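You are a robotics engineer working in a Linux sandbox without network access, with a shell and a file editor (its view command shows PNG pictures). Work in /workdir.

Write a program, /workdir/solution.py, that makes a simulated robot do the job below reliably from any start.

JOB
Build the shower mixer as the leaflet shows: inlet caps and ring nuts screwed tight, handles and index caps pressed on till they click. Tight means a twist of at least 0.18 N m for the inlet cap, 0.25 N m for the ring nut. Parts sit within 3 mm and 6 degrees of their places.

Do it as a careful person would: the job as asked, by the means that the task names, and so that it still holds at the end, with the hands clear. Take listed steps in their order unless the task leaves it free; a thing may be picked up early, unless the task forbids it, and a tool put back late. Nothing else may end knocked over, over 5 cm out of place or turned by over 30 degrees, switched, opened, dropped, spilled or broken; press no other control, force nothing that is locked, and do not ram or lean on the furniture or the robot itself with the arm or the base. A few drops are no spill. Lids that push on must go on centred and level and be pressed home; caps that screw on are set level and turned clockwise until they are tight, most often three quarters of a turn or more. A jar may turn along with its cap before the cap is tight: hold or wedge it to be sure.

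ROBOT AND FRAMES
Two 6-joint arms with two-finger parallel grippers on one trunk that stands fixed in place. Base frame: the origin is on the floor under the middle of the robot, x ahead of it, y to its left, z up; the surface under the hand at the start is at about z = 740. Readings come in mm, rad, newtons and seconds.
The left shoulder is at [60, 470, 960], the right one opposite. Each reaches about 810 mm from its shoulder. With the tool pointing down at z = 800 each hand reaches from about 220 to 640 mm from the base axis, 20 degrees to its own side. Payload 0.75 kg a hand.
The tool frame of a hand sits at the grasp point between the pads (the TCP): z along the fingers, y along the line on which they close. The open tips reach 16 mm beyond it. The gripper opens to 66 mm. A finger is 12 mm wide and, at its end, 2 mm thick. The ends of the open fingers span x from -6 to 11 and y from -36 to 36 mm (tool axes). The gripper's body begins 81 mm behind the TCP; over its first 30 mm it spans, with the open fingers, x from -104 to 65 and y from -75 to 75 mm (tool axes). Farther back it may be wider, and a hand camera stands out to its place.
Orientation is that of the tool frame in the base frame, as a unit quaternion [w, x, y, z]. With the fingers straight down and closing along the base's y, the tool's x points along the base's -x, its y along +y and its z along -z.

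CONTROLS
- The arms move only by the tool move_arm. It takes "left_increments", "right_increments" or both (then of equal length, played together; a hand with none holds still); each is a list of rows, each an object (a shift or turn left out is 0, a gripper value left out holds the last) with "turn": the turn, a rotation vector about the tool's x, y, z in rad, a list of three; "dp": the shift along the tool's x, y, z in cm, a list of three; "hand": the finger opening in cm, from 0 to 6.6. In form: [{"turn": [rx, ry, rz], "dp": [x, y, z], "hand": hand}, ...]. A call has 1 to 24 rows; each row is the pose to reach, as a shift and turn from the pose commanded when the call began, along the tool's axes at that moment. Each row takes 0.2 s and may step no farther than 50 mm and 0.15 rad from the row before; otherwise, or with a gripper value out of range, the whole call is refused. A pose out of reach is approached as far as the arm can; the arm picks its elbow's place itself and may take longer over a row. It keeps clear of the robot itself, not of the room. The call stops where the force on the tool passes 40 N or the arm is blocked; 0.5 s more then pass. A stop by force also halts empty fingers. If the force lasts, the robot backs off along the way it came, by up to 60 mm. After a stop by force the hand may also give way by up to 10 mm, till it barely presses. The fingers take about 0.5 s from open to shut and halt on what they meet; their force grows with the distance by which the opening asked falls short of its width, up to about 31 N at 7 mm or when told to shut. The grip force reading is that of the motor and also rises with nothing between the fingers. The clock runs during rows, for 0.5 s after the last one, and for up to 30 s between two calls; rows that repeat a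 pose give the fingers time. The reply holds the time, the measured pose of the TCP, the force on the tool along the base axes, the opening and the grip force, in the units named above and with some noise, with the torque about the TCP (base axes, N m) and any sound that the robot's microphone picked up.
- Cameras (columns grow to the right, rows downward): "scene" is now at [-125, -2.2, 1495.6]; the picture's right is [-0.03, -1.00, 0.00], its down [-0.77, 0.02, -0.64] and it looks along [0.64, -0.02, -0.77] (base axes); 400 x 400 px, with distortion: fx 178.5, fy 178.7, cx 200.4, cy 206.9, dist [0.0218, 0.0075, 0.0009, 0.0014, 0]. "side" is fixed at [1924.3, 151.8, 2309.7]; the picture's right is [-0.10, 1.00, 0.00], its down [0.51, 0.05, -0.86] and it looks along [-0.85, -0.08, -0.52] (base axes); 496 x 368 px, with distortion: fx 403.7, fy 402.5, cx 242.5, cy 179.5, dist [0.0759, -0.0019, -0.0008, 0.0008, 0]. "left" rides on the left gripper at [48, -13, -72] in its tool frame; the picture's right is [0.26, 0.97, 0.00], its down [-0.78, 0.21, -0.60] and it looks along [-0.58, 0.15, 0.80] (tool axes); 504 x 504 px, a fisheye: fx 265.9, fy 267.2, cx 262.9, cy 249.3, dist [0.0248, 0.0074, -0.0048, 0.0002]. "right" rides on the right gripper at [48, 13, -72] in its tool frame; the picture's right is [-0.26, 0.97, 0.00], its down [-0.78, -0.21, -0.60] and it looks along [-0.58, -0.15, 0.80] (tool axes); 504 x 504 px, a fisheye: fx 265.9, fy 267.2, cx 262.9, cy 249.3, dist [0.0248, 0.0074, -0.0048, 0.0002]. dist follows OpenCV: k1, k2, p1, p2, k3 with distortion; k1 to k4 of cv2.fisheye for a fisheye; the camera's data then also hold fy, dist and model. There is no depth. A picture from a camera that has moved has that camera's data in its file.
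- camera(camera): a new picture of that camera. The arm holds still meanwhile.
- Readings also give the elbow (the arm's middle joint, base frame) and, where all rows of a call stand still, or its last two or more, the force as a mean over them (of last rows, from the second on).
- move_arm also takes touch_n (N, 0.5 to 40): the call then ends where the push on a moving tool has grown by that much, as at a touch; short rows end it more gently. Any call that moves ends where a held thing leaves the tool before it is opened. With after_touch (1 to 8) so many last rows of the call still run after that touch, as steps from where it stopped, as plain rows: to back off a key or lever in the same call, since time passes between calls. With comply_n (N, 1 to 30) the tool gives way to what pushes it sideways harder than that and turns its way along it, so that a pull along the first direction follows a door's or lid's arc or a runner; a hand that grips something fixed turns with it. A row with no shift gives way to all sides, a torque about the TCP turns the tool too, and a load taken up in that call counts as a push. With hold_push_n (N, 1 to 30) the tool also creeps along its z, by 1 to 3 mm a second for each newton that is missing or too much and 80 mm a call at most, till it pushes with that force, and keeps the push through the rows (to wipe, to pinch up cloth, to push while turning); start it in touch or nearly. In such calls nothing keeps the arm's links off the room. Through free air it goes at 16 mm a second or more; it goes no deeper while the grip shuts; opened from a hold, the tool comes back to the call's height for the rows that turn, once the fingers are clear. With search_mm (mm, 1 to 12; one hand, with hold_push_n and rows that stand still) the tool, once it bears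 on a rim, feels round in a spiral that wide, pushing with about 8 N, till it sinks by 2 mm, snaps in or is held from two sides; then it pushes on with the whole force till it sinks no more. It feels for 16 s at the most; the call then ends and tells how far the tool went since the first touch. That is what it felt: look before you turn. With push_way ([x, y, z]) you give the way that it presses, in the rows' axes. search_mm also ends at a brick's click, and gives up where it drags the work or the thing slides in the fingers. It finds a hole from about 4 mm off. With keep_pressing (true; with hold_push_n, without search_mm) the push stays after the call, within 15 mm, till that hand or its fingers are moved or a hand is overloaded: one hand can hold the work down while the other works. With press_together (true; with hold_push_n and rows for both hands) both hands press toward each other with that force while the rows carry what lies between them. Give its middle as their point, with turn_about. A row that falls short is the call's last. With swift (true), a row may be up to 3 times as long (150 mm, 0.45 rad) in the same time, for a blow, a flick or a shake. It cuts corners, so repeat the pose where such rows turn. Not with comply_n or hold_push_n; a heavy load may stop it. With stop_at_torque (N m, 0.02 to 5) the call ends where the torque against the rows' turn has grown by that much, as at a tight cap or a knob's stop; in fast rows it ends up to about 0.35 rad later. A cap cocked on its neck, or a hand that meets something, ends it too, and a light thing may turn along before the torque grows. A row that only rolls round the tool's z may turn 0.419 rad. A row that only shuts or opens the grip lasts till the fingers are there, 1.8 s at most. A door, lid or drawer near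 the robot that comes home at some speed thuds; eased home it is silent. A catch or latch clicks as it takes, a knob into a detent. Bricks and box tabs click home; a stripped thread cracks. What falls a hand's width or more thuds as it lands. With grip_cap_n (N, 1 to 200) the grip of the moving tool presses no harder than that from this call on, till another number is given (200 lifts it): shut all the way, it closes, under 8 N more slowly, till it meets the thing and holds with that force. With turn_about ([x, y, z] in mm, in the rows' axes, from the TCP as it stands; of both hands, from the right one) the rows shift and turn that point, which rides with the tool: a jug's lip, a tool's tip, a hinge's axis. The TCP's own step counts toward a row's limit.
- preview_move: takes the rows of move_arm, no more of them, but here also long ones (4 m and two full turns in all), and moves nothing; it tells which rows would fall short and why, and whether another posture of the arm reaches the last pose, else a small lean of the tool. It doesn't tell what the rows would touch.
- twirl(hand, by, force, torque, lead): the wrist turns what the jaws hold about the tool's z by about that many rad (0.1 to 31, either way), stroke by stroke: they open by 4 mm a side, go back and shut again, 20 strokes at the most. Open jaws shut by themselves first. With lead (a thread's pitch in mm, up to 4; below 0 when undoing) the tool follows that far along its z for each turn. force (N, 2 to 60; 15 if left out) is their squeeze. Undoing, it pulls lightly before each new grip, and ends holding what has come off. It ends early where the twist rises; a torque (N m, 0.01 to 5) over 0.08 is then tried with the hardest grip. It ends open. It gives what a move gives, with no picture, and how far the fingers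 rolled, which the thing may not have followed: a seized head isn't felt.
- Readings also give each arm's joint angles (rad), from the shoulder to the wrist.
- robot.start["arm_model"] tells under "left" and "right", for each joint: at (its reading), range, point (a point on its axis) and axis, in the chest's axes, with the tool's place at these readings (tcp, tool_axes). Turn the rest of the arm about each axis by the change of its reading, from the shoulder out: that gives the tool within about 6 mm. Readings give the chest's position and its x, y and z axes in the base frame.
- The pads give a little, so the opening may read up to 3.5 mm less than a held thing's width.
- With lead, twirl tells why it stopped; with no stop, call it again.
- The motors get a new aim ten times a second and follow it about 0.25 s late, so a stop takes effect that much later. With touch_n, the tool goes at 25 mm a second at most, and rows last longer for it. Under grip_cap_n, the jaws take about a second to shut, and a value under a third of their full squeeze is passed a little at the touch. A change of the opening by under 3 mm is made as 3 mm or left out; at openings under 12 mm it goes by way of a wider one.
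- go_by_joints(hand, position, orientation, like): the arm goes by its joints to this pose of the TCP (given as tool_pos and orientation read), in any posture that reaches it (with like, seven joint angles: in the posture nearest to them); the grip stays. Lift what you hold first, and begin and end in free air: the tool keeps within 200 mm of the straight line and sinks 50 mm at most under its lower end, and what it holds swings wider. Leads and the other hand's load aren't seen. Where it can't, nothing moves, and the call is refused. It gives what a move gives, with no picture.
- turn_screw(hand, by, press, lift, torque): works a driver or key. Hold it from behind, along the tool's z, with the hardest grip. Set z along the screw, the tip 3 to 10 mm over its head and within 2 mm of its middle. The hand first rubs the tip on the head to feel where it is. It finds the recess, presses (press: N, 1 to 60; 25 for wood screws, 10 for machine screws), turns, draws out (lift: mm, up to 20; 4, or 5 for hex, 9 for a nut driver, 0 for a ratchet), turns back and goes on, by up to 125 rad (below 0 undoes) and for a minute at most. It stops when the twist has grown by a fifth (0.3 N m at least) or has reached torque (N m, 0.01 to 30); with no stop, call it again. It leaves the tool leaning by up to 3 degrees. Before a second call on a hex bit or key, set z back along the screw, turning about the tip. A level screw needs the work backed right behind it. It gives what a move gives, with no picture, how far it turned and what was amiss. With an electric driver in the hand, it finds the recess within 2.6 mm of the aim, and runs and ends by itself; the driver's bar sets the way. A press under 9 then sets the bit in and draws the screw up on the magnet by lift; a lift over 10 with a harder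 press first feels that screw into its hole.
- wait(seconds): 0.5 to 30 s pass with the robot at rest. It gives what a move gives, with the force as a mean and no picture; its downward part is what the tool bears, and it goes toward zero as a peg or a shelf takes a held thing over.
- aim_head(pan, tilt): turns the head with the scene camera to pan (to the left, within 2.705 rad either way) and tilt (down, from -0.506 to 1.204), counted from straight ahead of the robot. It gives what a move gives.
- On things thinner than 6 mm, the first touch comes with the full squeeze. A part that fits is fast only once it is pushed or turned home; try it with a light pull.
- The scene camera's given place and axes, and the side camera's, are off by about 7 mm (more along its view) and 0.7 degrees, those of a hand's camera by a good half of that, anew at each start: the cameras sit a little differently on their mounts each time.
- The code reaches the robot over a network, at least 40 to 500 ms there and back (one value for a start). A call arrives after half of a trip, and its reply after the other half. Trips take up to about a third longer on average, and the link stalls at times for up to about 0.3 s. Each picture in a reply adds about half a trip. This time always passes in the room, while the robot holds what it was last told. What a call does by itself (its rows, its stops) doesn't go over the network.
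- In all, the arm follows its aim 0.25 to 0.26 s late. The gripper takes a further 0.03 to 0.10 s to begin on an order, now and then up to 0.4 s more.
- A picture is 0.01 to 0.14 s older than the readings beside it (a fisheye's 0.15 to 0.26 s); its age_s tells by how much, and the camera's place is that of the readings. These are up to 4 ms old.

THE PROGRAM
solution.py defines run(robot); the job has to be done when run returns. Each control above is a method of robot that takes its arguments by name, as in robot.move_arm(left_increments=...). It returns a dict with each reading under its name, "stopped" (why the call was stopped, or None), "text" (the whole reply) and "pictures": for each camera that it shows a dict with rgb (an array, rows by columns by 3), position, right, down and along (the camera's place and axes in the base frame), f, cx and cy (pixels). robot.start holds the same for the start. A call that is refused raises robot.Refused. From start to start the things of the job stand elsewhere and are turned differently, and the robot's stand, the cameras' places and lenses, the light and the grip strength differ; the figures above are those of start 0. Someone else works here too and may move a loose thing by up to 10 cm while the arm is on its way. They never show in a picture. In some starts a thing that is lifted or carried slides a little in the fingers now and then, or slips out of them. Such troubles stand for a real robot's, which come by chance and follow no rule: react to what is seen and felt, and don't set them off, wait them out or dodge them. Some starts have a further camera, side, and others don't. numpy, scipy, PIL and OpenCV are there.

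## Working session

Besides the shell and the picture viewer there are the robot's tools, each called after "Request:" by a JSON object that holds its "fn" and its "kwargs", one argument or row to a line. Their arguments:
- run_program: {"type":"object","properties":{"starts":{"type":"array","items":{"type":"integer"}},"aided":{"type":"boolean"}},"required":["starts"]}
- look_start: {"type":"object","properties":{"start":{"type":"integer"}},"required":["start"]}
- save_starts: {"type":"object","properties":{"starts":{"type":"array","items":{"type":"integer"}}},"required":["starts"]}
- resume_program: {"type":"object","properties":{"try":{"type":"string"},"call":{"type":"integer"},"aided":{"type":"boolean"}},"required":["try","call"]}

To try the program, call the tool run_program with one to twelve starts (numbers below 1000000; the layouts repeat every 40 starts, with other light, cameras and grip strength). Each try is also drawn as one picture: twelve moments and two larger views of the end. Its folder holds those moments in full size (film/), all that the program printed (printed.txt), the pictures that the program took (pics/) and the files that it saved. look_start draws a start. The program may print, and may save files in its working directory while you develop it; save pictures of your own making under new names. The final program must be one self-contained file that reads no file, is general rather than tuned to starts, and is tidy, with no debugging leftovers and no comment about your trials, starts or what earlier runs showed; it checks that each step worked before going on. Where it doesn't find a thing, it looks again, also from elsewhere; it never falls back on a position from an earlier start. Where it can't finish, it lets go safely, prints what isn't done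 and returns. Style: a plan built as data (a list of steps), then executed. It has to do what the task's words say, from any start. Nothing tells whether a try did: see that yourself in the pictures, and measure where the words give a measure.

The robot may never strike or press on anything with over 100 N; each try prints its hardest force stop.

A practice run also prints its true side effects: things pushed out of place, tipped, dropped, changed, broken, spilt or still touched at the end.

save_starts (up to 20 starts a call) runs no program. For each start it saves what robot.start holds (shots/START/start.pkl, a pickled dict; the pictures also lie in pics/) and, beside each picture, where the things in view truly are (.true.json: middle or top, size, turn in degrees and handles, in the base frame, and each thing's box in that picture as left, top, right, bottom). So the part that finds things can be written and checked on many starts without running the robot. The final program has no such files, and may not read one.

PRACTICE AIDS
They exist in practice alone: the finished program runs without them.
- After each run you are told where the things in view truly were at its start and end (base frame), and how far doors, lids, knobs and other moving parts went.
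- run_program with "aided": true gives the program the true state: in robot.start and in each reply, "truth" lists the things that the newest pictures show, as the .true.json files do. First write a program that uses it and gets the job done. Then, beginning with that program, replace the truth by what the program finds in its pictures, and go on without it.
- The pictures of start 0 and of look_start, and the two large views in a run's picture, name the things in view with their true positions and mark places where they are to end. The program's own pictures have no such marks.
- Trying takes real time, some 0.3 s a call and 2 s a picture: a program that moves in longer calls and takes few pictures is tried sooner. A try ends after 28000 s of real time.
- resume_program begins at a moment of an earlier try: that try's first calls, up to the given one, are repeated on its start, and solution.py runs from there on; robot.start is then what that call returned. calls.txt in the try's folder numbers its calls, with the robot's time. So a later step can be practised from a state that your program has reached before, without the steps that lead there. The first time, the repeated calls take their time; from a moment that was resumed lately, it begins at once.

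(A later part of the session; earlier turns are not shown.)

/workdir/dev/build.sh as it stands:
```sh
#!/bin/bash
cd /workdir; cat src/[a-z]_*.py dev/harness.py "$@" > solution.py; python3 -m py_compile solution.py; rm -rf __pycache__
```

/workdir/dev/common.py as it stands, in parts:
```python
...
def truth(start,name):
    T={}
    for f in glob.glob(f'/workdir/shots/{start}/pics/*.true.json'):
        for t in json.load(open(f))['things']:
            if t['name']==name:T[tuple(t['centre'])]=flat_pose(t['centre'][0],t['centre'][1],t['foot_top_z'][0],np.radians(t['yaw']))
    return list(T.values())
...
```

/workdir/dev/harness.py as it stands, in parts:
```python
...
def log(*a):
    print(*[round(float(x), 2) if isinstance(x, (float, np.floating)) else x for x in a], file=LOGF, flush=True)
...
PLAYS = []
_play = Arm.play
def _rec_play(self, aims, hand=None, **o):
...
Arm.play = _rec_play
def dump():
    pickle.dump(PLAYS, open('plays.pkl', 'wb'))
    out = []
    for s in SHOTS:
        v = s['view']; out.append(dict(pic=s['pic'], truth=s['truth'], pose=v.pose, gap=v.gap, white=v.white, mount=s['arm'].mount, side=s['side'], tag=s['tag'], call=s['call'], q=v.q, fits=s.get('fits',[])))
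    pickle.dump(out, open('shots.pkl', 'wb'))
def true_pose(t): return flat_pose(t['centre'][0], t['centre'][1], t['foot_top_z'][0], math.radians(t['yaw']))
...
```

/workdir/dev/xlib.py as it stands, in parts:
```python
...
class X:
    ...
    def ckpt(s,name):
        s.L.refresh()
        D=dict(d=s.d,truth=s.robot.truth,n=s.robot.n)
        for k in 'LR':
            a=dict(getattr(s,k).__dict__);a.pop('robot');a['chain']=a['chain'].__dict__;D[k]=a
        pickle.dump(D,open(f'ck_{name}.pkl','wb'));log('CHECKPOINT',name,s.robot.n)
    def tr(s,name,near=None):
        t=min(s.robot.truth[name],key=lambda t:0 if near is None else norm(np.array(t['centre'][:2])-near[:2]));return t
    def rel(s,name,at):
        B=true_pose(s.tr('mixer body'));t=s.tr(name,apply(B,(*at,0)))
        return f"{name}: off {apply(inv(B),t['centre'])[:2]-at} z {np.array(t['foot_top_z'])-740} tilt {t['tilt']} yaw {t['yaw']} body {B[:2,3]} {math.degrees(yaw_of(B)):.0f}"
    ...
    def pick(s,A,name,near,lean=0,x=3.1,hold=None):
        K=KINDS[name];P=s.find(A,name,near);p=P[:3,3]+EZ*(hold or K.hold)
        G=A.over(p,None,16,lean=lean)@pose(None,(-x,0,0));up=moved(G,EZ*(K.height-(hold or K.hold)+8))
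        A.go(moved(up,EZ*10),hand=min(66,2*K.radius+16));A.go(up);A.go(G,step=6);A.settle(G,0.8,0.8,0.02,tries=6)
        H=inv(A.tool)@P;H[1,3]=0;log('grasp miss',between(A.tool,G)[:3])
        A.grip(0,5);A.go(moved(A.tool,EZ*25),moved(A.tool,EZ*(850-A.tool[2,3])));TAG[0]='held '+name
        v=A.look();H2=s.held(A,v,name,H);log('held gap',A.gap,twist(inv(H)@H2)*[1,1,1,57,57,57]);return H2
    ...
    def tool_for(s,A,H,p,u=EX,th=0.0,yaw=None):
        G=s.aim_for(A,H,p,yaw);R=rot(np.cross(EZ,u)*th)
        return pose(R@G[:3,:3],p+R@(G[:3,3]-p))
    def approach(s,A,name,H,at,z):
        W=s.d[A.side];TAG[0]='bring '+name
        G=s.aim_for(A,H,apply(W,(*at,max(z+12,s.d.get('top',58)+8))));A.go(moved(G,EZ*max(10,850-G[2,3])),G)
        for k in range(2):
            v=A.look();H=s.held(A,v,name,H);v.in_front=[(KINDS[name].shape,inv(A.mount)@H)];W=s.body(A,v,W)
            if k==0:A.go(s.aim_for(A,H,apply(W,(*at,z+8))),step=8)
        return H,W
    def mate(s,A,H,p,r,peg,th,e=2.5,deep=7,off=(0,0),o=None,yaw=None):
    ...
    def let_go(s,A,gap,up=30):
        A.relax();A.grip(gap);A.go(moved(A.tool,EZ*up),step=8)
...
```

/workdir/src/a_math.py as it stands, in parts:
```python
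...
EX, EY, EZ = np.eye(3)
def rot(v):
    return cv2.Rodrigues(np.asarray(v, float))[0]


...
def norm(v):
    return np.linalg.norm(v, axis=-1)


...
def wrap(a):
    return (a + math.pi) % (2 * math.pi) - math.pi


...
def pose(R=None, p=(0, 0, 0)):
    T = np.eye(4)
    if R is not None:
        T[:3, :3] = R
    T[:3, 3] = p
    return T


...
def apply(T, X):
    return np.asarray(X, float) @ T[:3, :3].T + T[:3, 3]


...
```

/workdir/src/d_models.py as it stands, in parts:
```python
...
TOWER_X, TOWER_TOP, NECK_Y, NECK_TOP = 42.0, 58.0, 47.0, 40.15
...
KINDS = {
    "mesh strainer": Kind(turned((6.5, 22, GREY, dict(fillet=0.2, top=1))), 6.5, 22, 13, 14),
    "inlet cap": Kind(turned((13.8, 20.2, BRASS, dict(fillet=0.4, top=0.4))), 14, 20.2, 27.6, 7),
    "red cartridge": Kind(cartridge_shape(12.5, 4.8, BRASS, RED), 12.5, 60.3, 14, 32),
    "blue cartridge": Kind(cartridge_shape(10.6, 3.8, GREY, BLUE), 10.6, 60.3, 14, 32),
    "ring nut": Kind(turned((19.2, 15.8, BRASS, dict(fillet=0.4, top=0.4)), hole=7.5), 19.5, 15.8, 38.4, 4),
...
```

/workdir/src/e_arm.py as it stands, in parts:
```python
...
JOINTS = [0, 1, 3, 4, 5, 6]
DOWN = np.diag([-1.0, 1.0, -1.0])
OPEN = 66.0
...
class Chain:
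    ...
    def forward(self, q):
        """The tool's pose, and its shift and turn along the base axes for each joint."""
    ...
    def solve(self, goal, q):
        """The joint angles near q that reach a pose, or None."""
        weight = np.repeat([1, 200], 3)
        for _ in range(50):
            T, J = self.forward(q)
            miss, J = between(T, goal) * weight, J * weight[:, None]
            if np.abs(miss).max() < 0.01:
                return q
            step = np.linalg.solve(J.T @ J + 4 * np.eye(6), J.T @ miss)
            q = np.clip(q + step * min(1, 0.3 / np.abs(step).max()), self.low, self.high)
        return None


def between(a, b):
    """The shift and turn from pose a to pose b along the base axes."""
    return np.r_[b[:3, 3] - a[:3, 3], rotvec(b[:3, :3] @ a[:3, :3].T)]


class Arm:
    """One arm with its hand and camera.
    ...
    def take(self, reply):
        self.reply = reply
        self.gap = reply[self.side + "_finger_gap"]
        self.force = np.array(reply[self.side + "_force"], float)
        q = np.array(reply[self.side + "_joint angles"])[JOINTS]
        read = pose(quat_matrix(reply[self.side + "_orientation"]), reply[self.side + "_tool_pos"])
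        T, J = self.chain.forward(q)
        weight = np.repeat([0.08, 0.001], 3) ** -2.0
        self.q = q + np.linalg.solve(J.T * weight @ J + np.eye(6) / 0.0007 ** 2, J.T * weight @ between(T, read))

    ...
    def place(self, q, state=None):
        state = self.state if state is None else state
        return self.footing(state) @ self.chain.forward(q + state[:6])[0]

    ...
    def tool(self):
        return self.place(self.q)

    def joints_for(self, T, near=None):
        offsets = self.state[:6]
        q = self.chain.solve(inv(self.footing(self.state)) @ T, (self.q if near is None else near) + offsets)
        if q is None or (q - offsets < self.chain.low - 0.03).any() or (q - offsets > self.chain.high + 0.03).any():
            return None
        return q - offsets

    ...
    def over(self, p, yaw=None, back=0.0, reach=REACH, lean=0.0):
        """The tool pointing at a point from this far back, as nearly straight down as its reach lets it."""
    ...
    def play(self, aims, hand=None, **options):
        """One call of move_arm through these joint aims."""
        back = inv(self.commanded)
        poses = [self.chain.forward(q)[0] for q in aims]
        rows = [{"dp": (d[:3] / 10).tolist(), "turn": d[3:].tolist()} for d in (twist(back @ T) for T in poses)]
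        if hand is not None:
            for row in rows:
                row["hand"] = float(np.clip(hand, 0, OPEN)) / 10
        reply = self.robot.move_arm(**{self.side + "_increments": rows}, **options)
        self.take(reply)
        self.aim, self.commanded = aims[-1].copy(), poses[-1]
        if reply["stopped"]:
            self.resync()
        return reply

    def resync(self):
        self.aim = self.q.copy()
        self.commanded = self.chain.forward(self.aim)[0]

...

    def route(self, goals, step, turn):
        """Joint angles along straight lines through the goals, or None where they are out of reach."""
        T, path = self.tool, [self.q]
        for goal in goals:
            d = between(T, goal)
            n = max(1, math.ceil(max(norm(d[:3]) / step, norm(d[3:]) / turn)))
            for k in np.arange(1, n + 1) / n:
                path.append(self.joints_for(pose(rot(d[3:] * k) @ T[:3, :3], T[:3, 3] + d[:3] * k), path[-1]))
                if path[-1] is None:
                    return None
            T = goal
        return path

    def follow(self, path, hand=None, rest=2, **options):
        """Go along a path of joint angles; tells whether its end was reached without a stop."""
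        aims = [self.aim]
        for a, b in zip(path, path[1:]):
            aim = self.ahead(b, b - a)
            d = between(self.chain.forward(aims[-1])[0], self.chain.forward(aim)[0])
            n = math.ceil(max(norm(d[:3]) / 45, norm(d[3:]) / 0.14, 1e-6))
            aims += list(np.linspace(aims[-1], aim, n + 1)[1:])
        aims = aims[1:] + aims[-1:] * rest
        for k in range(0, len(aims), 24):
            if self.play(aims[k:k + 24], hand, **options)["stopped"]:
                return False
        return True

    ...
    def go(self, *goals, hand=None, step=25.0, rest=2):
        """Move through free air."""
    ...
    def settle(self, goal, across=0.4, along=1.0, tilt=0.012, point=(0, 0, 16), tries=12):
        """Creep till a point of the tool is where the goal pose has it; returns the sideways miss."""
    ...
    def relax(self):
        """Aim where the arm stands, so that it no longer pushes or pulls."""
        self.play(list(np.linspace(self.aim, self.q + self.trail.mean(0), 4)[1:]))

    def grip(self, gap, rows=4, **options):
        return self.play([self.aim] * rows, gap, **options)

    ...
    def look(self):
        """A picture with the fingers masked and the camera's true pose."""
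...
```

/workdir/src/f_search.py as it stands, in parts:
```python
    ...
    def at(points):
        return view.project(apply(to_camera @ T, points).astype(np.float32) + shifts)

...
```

```bash
cd /workdir && for s in 8 16; do sed -n '/CHECKPOINT dragged/,/Traceback/p' runs/014_start$s/log.txt | grep -v 'held fit\|body fit' | cut -c1-230; done; python3 - <<'E'
import pickle,numpy as np
np.set_printoptions(suppress=True,precision=2)
D=pickle.load(open('shots/0/start.pkl','rb'));print(D['arm_model']['left']['range'])
for s in(3,8,16):
  P=pickle.load(open(f'runs/014_start{s}/plays.pkl','rb'))
  for p in P[-4:]:print(s,p['call'],p['q'])
E
```

```text
CHECKPOINT dragged 67
find mesh strainer 0.86 0.77 [457.47 323.01 744.01]
grasp miss [-0.44 -0.38 -1.35]
held gap 11.4 [ 0.5   1.1   0.59  1.   -0.34 -0.  ]
   mate [1.88 1.16 3.26] [ 0.88 -0.02 -4.07] [ 0.33  0.16 -4.12] [-6.6 13.7  0.9]
   lower -15 [  0.45  -1.13 -12.31] [-9.3 16.1  3.2]
mesh strainer: off [0.03 0.63] z [28. 50.] tilt 1 yaw -133.0 body [330.  26.] 141
DONE mesh strainer: off [0.03 0.63] z [28. 50.] tilt 0 yaw -133.0 body [330.  26.] 141
find mesh strainer 0.85 0.77 [458.41 267.9  744.07]
grasp miss [-0.04 -0.77  0.18]
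held gap 11.7 [ 0.14  0.79  0.34  0.98 -0.03  0.  ]
   mate [ 2.47 -0.03  3.25] [ 0.16 -0.3  -2.36] [-0.2   0.01 -6.2 ] [-7.8  9.1  1.9]
   lower -15 [  0.64  -0.55 -11.82] [-5.8  5.5  6.8]
mesh strainer: off [-0.66  0.14] z [28. 50.] tilt 1 yaw -114.0 body [330.  26.] 141
DONE mesh strainer: off [-0.66  0.14] z [28. 50.] tilt 0 yaw -114.0 body [330.  26.] 141
CHECKPOINT strainers 130
find inlet cap 0.71 0.74 [459.81 212.3  743.64]
grasp miss [-0.2  -0.45  0.5 ]
held gap 26.8 [ 0.14  0.5  -0.8  -1.56  0.52  0.  ]
   mate [-3.68 -0.01  2.56] [ 1.82  1.22 -3.39] [ 1.58  0.73 -4.05] [-9.  12.4  4.3]
inlet cap: off [0.03 0.63] z [37. 58.] tilt 0 yaw -120.0 body [330.  26.] 141
   lower -10 [ 1.53 -1.33 -4.35] [ 1.4 -5.5 14.1]
inlet cap: off [0.03 0.63] z [37. 58.] tilt 0 yaw -120.0 body [330.  26.] 141
CHECKPOINT cap47 155
open inlet cap: off [0.03 0.63] z [37. 58.] tilt 0 yaw -120.0 body [330.  26.] 141
regrip [-0.47 -0.34 -0.4 ]
   call 163 twirl {'hand': 'left', 'by': 12, 'force': 15, 'torque': 0.3, 'lead': 1.5} | fingers rolled: 2.67 / strokes: 5 / stopped: the arm has no room for the strokes
   twirl 27.0 [-2.9 10.3 -0.3] [296.21 -15.95 798.39] the arm has no room for the strokes
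inlet cap: off [0.03 0.63] z [36. 58.] tilt 0 yaw 88.0 body [330.  26.] 141
   call 165 twirl {'hand': 'left', 'by': 12, 'force': 15, 'torque': 0.3, 'lead': 1.5} | fingers rolled: 0.052 / strokes: 3 / stopped: the arm has no room for the strokes
   twirl 27.0 [ 5.8 -9.2  1.7] [295.89 -15.15 795.47] the arm has no room for the strokes
inlet cap: off [0.03 0.63] z [36. 57.] tilt 0 yaw 87.0 body [330.  26.] 141
Traceback (most recent call last):
CHECKPOINT dragged 84
find mesh strainer 0.9 0.67 [506.71 463.16 743.9 ]
grasp miss [-0.08  0.19  0.47]
held gap 11.6 [-0.34  0.12  0.15 -0.51  0.17  0.  ]
   mate [2.93 0.53 3.32] [ 1.    0.94 -2.54] [ 1.47  1.33 -2.76] [-8.6 11.5  3.5]
   mate [1.97 0.28 2.94] [ 0.7   0.67 -2.27] [ 0.86  0.43 -5.34] [-7.1 10.7  0.5]
   lower -15 [  1.38  -0.83 -12.57] [ 1.3 -2.   4.2]
mesh strainer: off [0.46 0.04] z [28. 50.] tilt 0 yaw -149.0 body [337.  36.] 3
DONE mesh strainer: off [0.46 0.04] z [28. 50.] tilt 0 yaw -149.0 body [337.  36.] 3
find mesh strainer 0.82 0.68 [502.43 407.89 743.82]
grasp miss [-0.69  0.23  0.75]
held gap 11.6 [-0.23  0.96  0.37 -0.33  0.08  0.  ]
   mate [2.58 1.33 4.38] [ 0.56  0.25 -4.16] [ 0.48  0.6  -2.86] [-10.2  18.4   0.9]
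   mate [ 2.22 -0.76  3.03] [-0.08  0.06 -2.66] [ 0.53  0.48 -2.77] [-9.9 17.7  2.2]
   mate [4.5  0.12 5.22] [-0.24  0.29 -2.73] [-0.16  0.54 -4.31] [-9.6 17.1  0.3]
   lower -15 [  1.03  -1.17 -12.07] [-11.4  20.2   4.4]
mesh strainer: off [ 0.54 -0.09] z [28. 50.] tilt 0 yaw -143.0 body [337.  36.] 3
DONE mesh strainer: off [ 0.54 -0.09] z [28. 50.] tilt 0 yaw -142.0 body [337.  36.] 3
CHECKPOINT strainers 162
find inlet cap 0.56 0.71 [498.63 353.28 744.04]
grasp miss [0.64 0.32 0.33]
held gap 26.8 [-0.24  0.15 -0.25 -1.38 -0.3  -0.  ]
   mate [-4.    0.12  3.73] [ 2.56  0.42 -3.54] [ 1.6   0.45 -4.28] [-8.2 12.5  3.8]
inlet cap: off [0.46 0.04] z [37. 58.] tilt 0 yaw -135.0 body [337.  36.] 3
   lower -10 [ 1.73 -1.36 -5.1 ] [-1.3  1.6 12.3]
inlet cap: off [0.46 0.04] z [37. 58.] tilt 0 yaw -135.0 body [337.  36.] 3
CHECKPOINT cap47 187
open inlet cap: off [0.46 0.04] z [37. 58.] tilt 0 yaw -135.0 body [337.  36.] 3
regrip [-0.26  0.01  0.55]
   call 193 twirl {'hand': 'left', 'by': 12, 'force': 15, 'torque': 0.3, 'lead': 1.5} | fingers rolled: 5.812 / strokes: 6 / stopped: the arm has no room for the strokes
   twirl 27.2 [-0.6  2.2 -0.3] [322.23  80.34 797.08] the arm has no room for the strokes
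inlet cap: off [0.29 0.09] z [36. 57.] tilt 0 yaw -106.0 body [337.  37.] 4
   call 195 twirl {'hand': 'left', 'by': 12, 'force': 15, 'torque': 0.3, 'lead': 1.5} | fingers rolled: 0.052 / strokes: 3
   twirl 65.7 [-2.6  7.2  2.7] [325.09  79.41 789.89] None
inlet cap: off [0.29 0.09] z [36. 57.] tilt 0 yaw -108.0 body [337.  37.] 4
Traceback (most recent call last):
[[-3.05433, 3.05433], [-1.81514, 1.22173], [0.0, 0.0], [0.03491, 3.10669], [-3.05433, 3.05433], [-1.8326, 2.19911], [-3.05433, 3.05433]]
3 161 [ 1.1   0.9   1.02 -0.03  1.25 -0.01]
3 162 [ 1.1   0.89  1.04 -0.03  1.25 -0.01]
3 163 [ 1.1   0.89  1.04 -0.03  1.24 -0.02]
3 168 [ 1.12  0.86  1.1  -0.06  1.25 -2.71]
8 159 [ 1.12  0.85  1.13 -0.05  1.17  0.01]
8 160 [ 1.12  0.85  1.12 -0.05  1.18  0.01]
8 161 [ 1.12  0.85  1.12 -0.03  1.18 -0.01]
8 162 [ 1.12  0.85  1.12 -0.04  1.18 -0.01]
16 188 [ 0.98  0.63  1.55 -0.05  0.9   0.03]
16 189 [ 0.98  0.63  1.55 -0.05  0.9   0.03]
16 191 [ 0.98  0.63  1.54 -0.05  0.94  0.02]
16 192 [ 0.98  0.64  1.53 -0.05  0.94  0.02]
```

```bash
cd /workdir && python3 - <<'E'
s=open('src/e_arm.py').read()
old=s[s.index("    def route(self"):s.index("    def follow(self")]
new='''    def route(self, goals, step, turn):
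        """Joint angles along straight lines through the goals, or None where they are out of reach."""
        path = [self.q]
        for goal in goals:
            start, end = path[-1], self.joints_for(goal, path[-1])
            if end is None:
                return None
            T = self.place(start * UNROLLED)
            d = between(T, self.place(end * UNROLLED))
            n = max(1, math.ceil(max(norm(d[:3]) / step, (norm(d[3:]) + abs(end[5] - start[5])) / turn)))
            for k in np.arange(1, n + 1) / n:
                q = self.joints_for(pose(rot(d[3:] * k) @ T[:3, :3], T[:3, 3] + d[:3] * k), path[-1] * UNROLLED)
                if q is None:
                    return None
                path.append(np.r_[q[:5], start[5] + k * (end[5] - start[5])])
        return path

'''
s=s.replace(old,new)
s=s.replace("DOWN = np.diag","UNROLLED = np.array([1, 1, 1, 1, 1, 0])\nDOWN = np.diag")
s=s.replace("""            q = np.clip(q + step * min(1, 0.3 / np.abs(step).max()), self.low, self.high)
""","""            q = q + step * min(1, 0.3 / np.abs(step).max())
            q = np.r_[np.clip(q, self.low, self.high)[:5], wrap(q[5])]
""")
s=s.replace("""        for k in range(0, len(aims), 24):
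            if self.play(aims[k:k + 24], hand, **options)["stopped"]:""","""        for k in range(0, len(aims), 21):
            if self.play(aims[k:k + 21], hand, **options)["stopped"]:""")
s=s.replace("""        reply = self.robot.move_arm(**{self.side + "_increments": rows}, **options)
        self.take(reply)
        self.aim, self.commanded = aims[-1].copy(), poses[-1]
        if reply["stopped"]:
            self.resync()
        return reply
""","""        return self.send(rows, aims[-1], **options)

    def send(self, rows, aim, **options):
        reply = self.robot.move_arm(**{self.side + "_increments": rows}, **options)
        self.take(reply)
        self.aim = (self.q if reply["stopped"] else aim).copy()
        self.commanded = self.chain.forward(self.aim)[0]
        return reply

    def roll(self, angle, step=0.4, **options):
        \"\"\"Turn the hand about its own axis, clockwise as seen from the wrist, by up to 3 rad.\"\"\"
        n = math.ceil(abs(angle) / step)
        rows = [{"turn": [0, 0, angle * min(k + 1, n) / n]} for k in range(n + 1)]
        self.heading[5] = angle < 0
        return self.send(rows, self.aim - angle * (1 - UNROLLED), **options)
""")
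s=s.replace("""        q = np.array(reply[self.side + "_joint angles"])[JOINTS]
""","""        self.moment = np.array(reply[self.side + "_moment"], float)
        q = np.array(reply[self.side + "_joint angles"])[JOINTS]
""")
open('src/e_arm.py','w').write(s)
s=open('dev/harness.py').read()
a=s.index("_play = Arm.play");b=s.index("def dump")
s=s[:a]+'''_send = Arm.send
def _rec_send(self, rows, aim, **o):
    r = _send(self, rows, aim, **o)
    PLAYS.append(dict(side=self.side, aim=aim.copy(), q=self.q.copy(), F=self.force.copy(), M=self.moment.copy(), J=self.chain.forward(self.q)[1], tool=self.tool, tag=TAG[0], call=self.robot.n, stopped=r['stopped'], gap=self.gap, o=o, clock=r['clock']))
    return r
Arm.send = _rec_send
'''+s[b:]
open('dev/harness.py','w').write(s)
E
cat >> dev/xlib.py <<'E'
    def bear(s,A,H,p,z0,seat,yaw=None,lag=7):
        z=z0
        while True:
            z=max(z-5,seat-lag-2);A.follow(A.route([s.tool_for(A,H,p+EZ*z,yaw=yaw)],3,0.05));d=(A.tool@H)[:3,3]-p
            log('   bear',z,d,A.force)
            if d[2]-z>lag or z<=seat-lag-2:return d[2]
    def wind(s,A):
        while A.aim[5]<2.85:A.roll(-min(2.9,2.9-A.aim[5]))
    def screw(s,A,n,p,torque,at):
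        K=KINDS[n];G=A.over(p+EZ*(K.hold+1),None,16,600);TAG[0]='screw'
        A.go(G,step=4,hand=K.width+14)
        for stroke in range(4):
            s.wind(A);G2=pose(A.place(np.r_[A.joints_for(G)[:5],A.q[5]])[:3,:3],G[:3,3]);A.settle(G2,0.8,1.0,0.015,tries=6);log('regrip',between(A.tool,G2)[:3])
            A.grip(0,5,grip_cap_n=12);log('   gripped',A.gap,A.force,A.moment);r=None
            while A.aim[5]>-2.6:
                r=A.roll(min(1.0,A.aim[5]+2.7),0.15,stop_at_torque=0.12);log('   roll',A.q[5],(A.q[5]-A.aim[5])*1e3,A.moment,A.gap,between(G,A.tool)[:3],A.force)
                if r['stopped']:break
            A.look();log(s.rel(n,at))
            if r['stopped']:
                A.grip(0,4,grip_cap_n=200)
                for k in range(14):
                    if A.aim[5]<-2.95:break
                    A.roll(0.03);log('   tight',A.q[5],(A.q[5]-A.aim[5])*1e3,A.moment,A.gap)
                    if A.moment[2]>torque:A.look();log(s.rel(n,at));return True
                A.look();log(s.rel(n,at))
            A.relax();A.grip(K.width+14,grip_cap_n=200);A.go(pose(A.tool[:3,:3],G[:3,3]))
E
cat > dev/x7.py <<'E'
RESUME='/workdir/runs/014_start16/ck_strainers.pkl'
def peg(x,A,n,near,at,z,r,th,deep):
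    H=x.pick(A,n,near);H,W=x.approach(A,n,H,at,z);p=apply(W,(*at,z))
    for k in range(4):
        x.mate(A,H,p,r,True,th)
        if x.bear(A,H,p,-5,-deep)<-5:break
        A.follow(A.route([x.tool_for(A,H,p+EZ*8)],4,0.05))
    TAG[0]='seated';A.look();log(x.rel(n,at))
    x.let_go(A,24,40);A.look();log('DONE',x.rel(n,at))
def screw(x,A,n,near,at,z,r,th,torque,ident=False):
    H=x.pick(A,n,near);H,W=x.approach(A,n,H,at,z);p=apply(W,(*at,z))
    d=x.mate(A,H,p,r,False,th);TAG[0]='seated';A.look();log(x.rel(n,at))
    zf=x.bear(A,H,p,-5,-20);A.look();log(x.rel(n,at))
    A.relax();A.grip(KINDS[n].width+14);A.look();log('open',x.rel(n,at))
    x.screw(A,n,p+EZ*(zf+1),torque,at)
    if ident:
        A.relax();a0=A.aim.copy()
        for j,st in enumerate((.006,.008,.012,.02,.02)):
            TAG[0]='K%d'%j
            for k in(-1,-2,-1,0,1,2,3,0):A.play([a0+np.eye(6)[j]*st*k]*2)
        TAG[0]='done'
    x.let_go(A,KINDS[n].width+14,40);A.look();log('DONE',x.rel(n,at))
def main(robot):
    x=X(robot);A=x.L
    def nearest(n):
        B=true_pose(x.tr('mixer body'))[:3,3]
        return np.array(max(robot.truth[n],key=lambda t:norm(t['centre']-B))['centre'])
    for at in((0,47),(0,-47)):screw(x,A,'inlet cap',nearest('inlet cap'),at,NECK_TOP,10.3,0.12,0.3,at[1]>0)
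    x.ckpt('caps')
    for n,at,r in(('red cartridge',(-42,0),12.5),('blue cartridge',(42,0),10.6)):peg(x,A,n,nearest(n),at,TOWER_TOP,r,0.11,28)
    x.ckpt('cartridges');x.d['top']=92
    for at in((-42,0),(42,0)):screw(x,A,'ring nut',nearest('ring nut'),at,TOWER_TOP,16.5,0.05,0.4)
    x.ckpt('nuts')
E
dev/build.sh dev/xlib.py dev/x7.py
```

```text
(no output)
```

Request:
{"fn": "resume_program", "kwargs": {
  "try": "014_start16",
  "call": 162,
  "aided": true
}}

```text
start 16: the program ran to its end; ended at 1205 s after 576 calls; force stops 0; side effects: none; picture: runs/015_start16/film.png
truly, at the start (base frame, mm): mixer body middle [607.0, 110.0, 769.0], turned -32.0 degrees; mesh strainer middle [514.0, 468.0, 755.0], turned -94.0 degrees; red cartridge middle [620.0, 398.0, 774.0], turned 149.0 degrees; chrome sleeve middle [599.0, -136.0, 762.0], turned -97.0 degrees; mesh strainer middle [510.0, 413.0, 755.0], turned -94.0 degrees; blue cartridge middle [574.0, 385.0, 774.0], turned -9.0 degrees; chrome sleeve middle [578.0, -298.0, 762.0], turned -97.0 degrees; cover plate middle [671.0, -228.0, 749.0], turned -97.0 degrees; inlet cap middle [506.0, 358.0, 754.0], turned -94.0 degrees; ring nut middle [670.0, 417.0, 752.0], turned -94.0 degrees; red handle middle [517.0, -168.0, 759.0], turned -97.0 degrees; red index cap middle [497.0, -106.0, 749.0], turned -97.0 degrees; inlet cap middle [502.0, 296.0, 754.0], turned -94.0 degrees; ring nut middle [664.0, 327.0, 752.0], turned -94.0 degrees; blue handle middle [507.0, -247.0, 759.0], turned -97.0 degrees; blue index cap middle [472.0, -301.0, 749.0], turned -97.0 degrees
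truly, at the end (base frame, mm): mixer body middle [326.0, 44.0, 769.0], turned 6.0 degrees; red cartridge middle [285.0, 40.0, 800.0], turned 73.0 degrees; chrome sleeve middle [599.0, -136.0, 762.0], turned -97.0 degrees; blue cartridge middle [368.0, 48.0, 800.0], turned -54.0 degrees; chrome sleeve middle [578.0, -298.0, 762.0], turned -97.0 degrees; cover plate middle [671.0, -228.0, 749.0], turned -97.0 degrees; inlet cap middle [321.0, 90.0, 783.0], turned -142.0 degrees; ring nut middle [284.0, 39.0, 797.0], turned -85.0 degrees; red handle middle [517.0, -168.0, 759.0], turned -97.0 degrees; red index cap middle [497.0, -106.0, 749.0], turned -97.0 degrees; inlet cap middle [331.0, -3.0, 783.0], turned 149.0 degrees; ring nut middle [368.0, 48.0, 795.0], turned -163.0 degrees; blue handle middle [507.0, -247.0, 759.0], turned -97.0 degrees; blue index cap middle [472.0, -301.0, 749.0], turned -97.0 degrees; trim tray middle [583.0, -216.0, 746.0], turned -97.0 degrees; cartridge tray middle [593.0, 377.0, 746.0], turned -94.0 degrees
```

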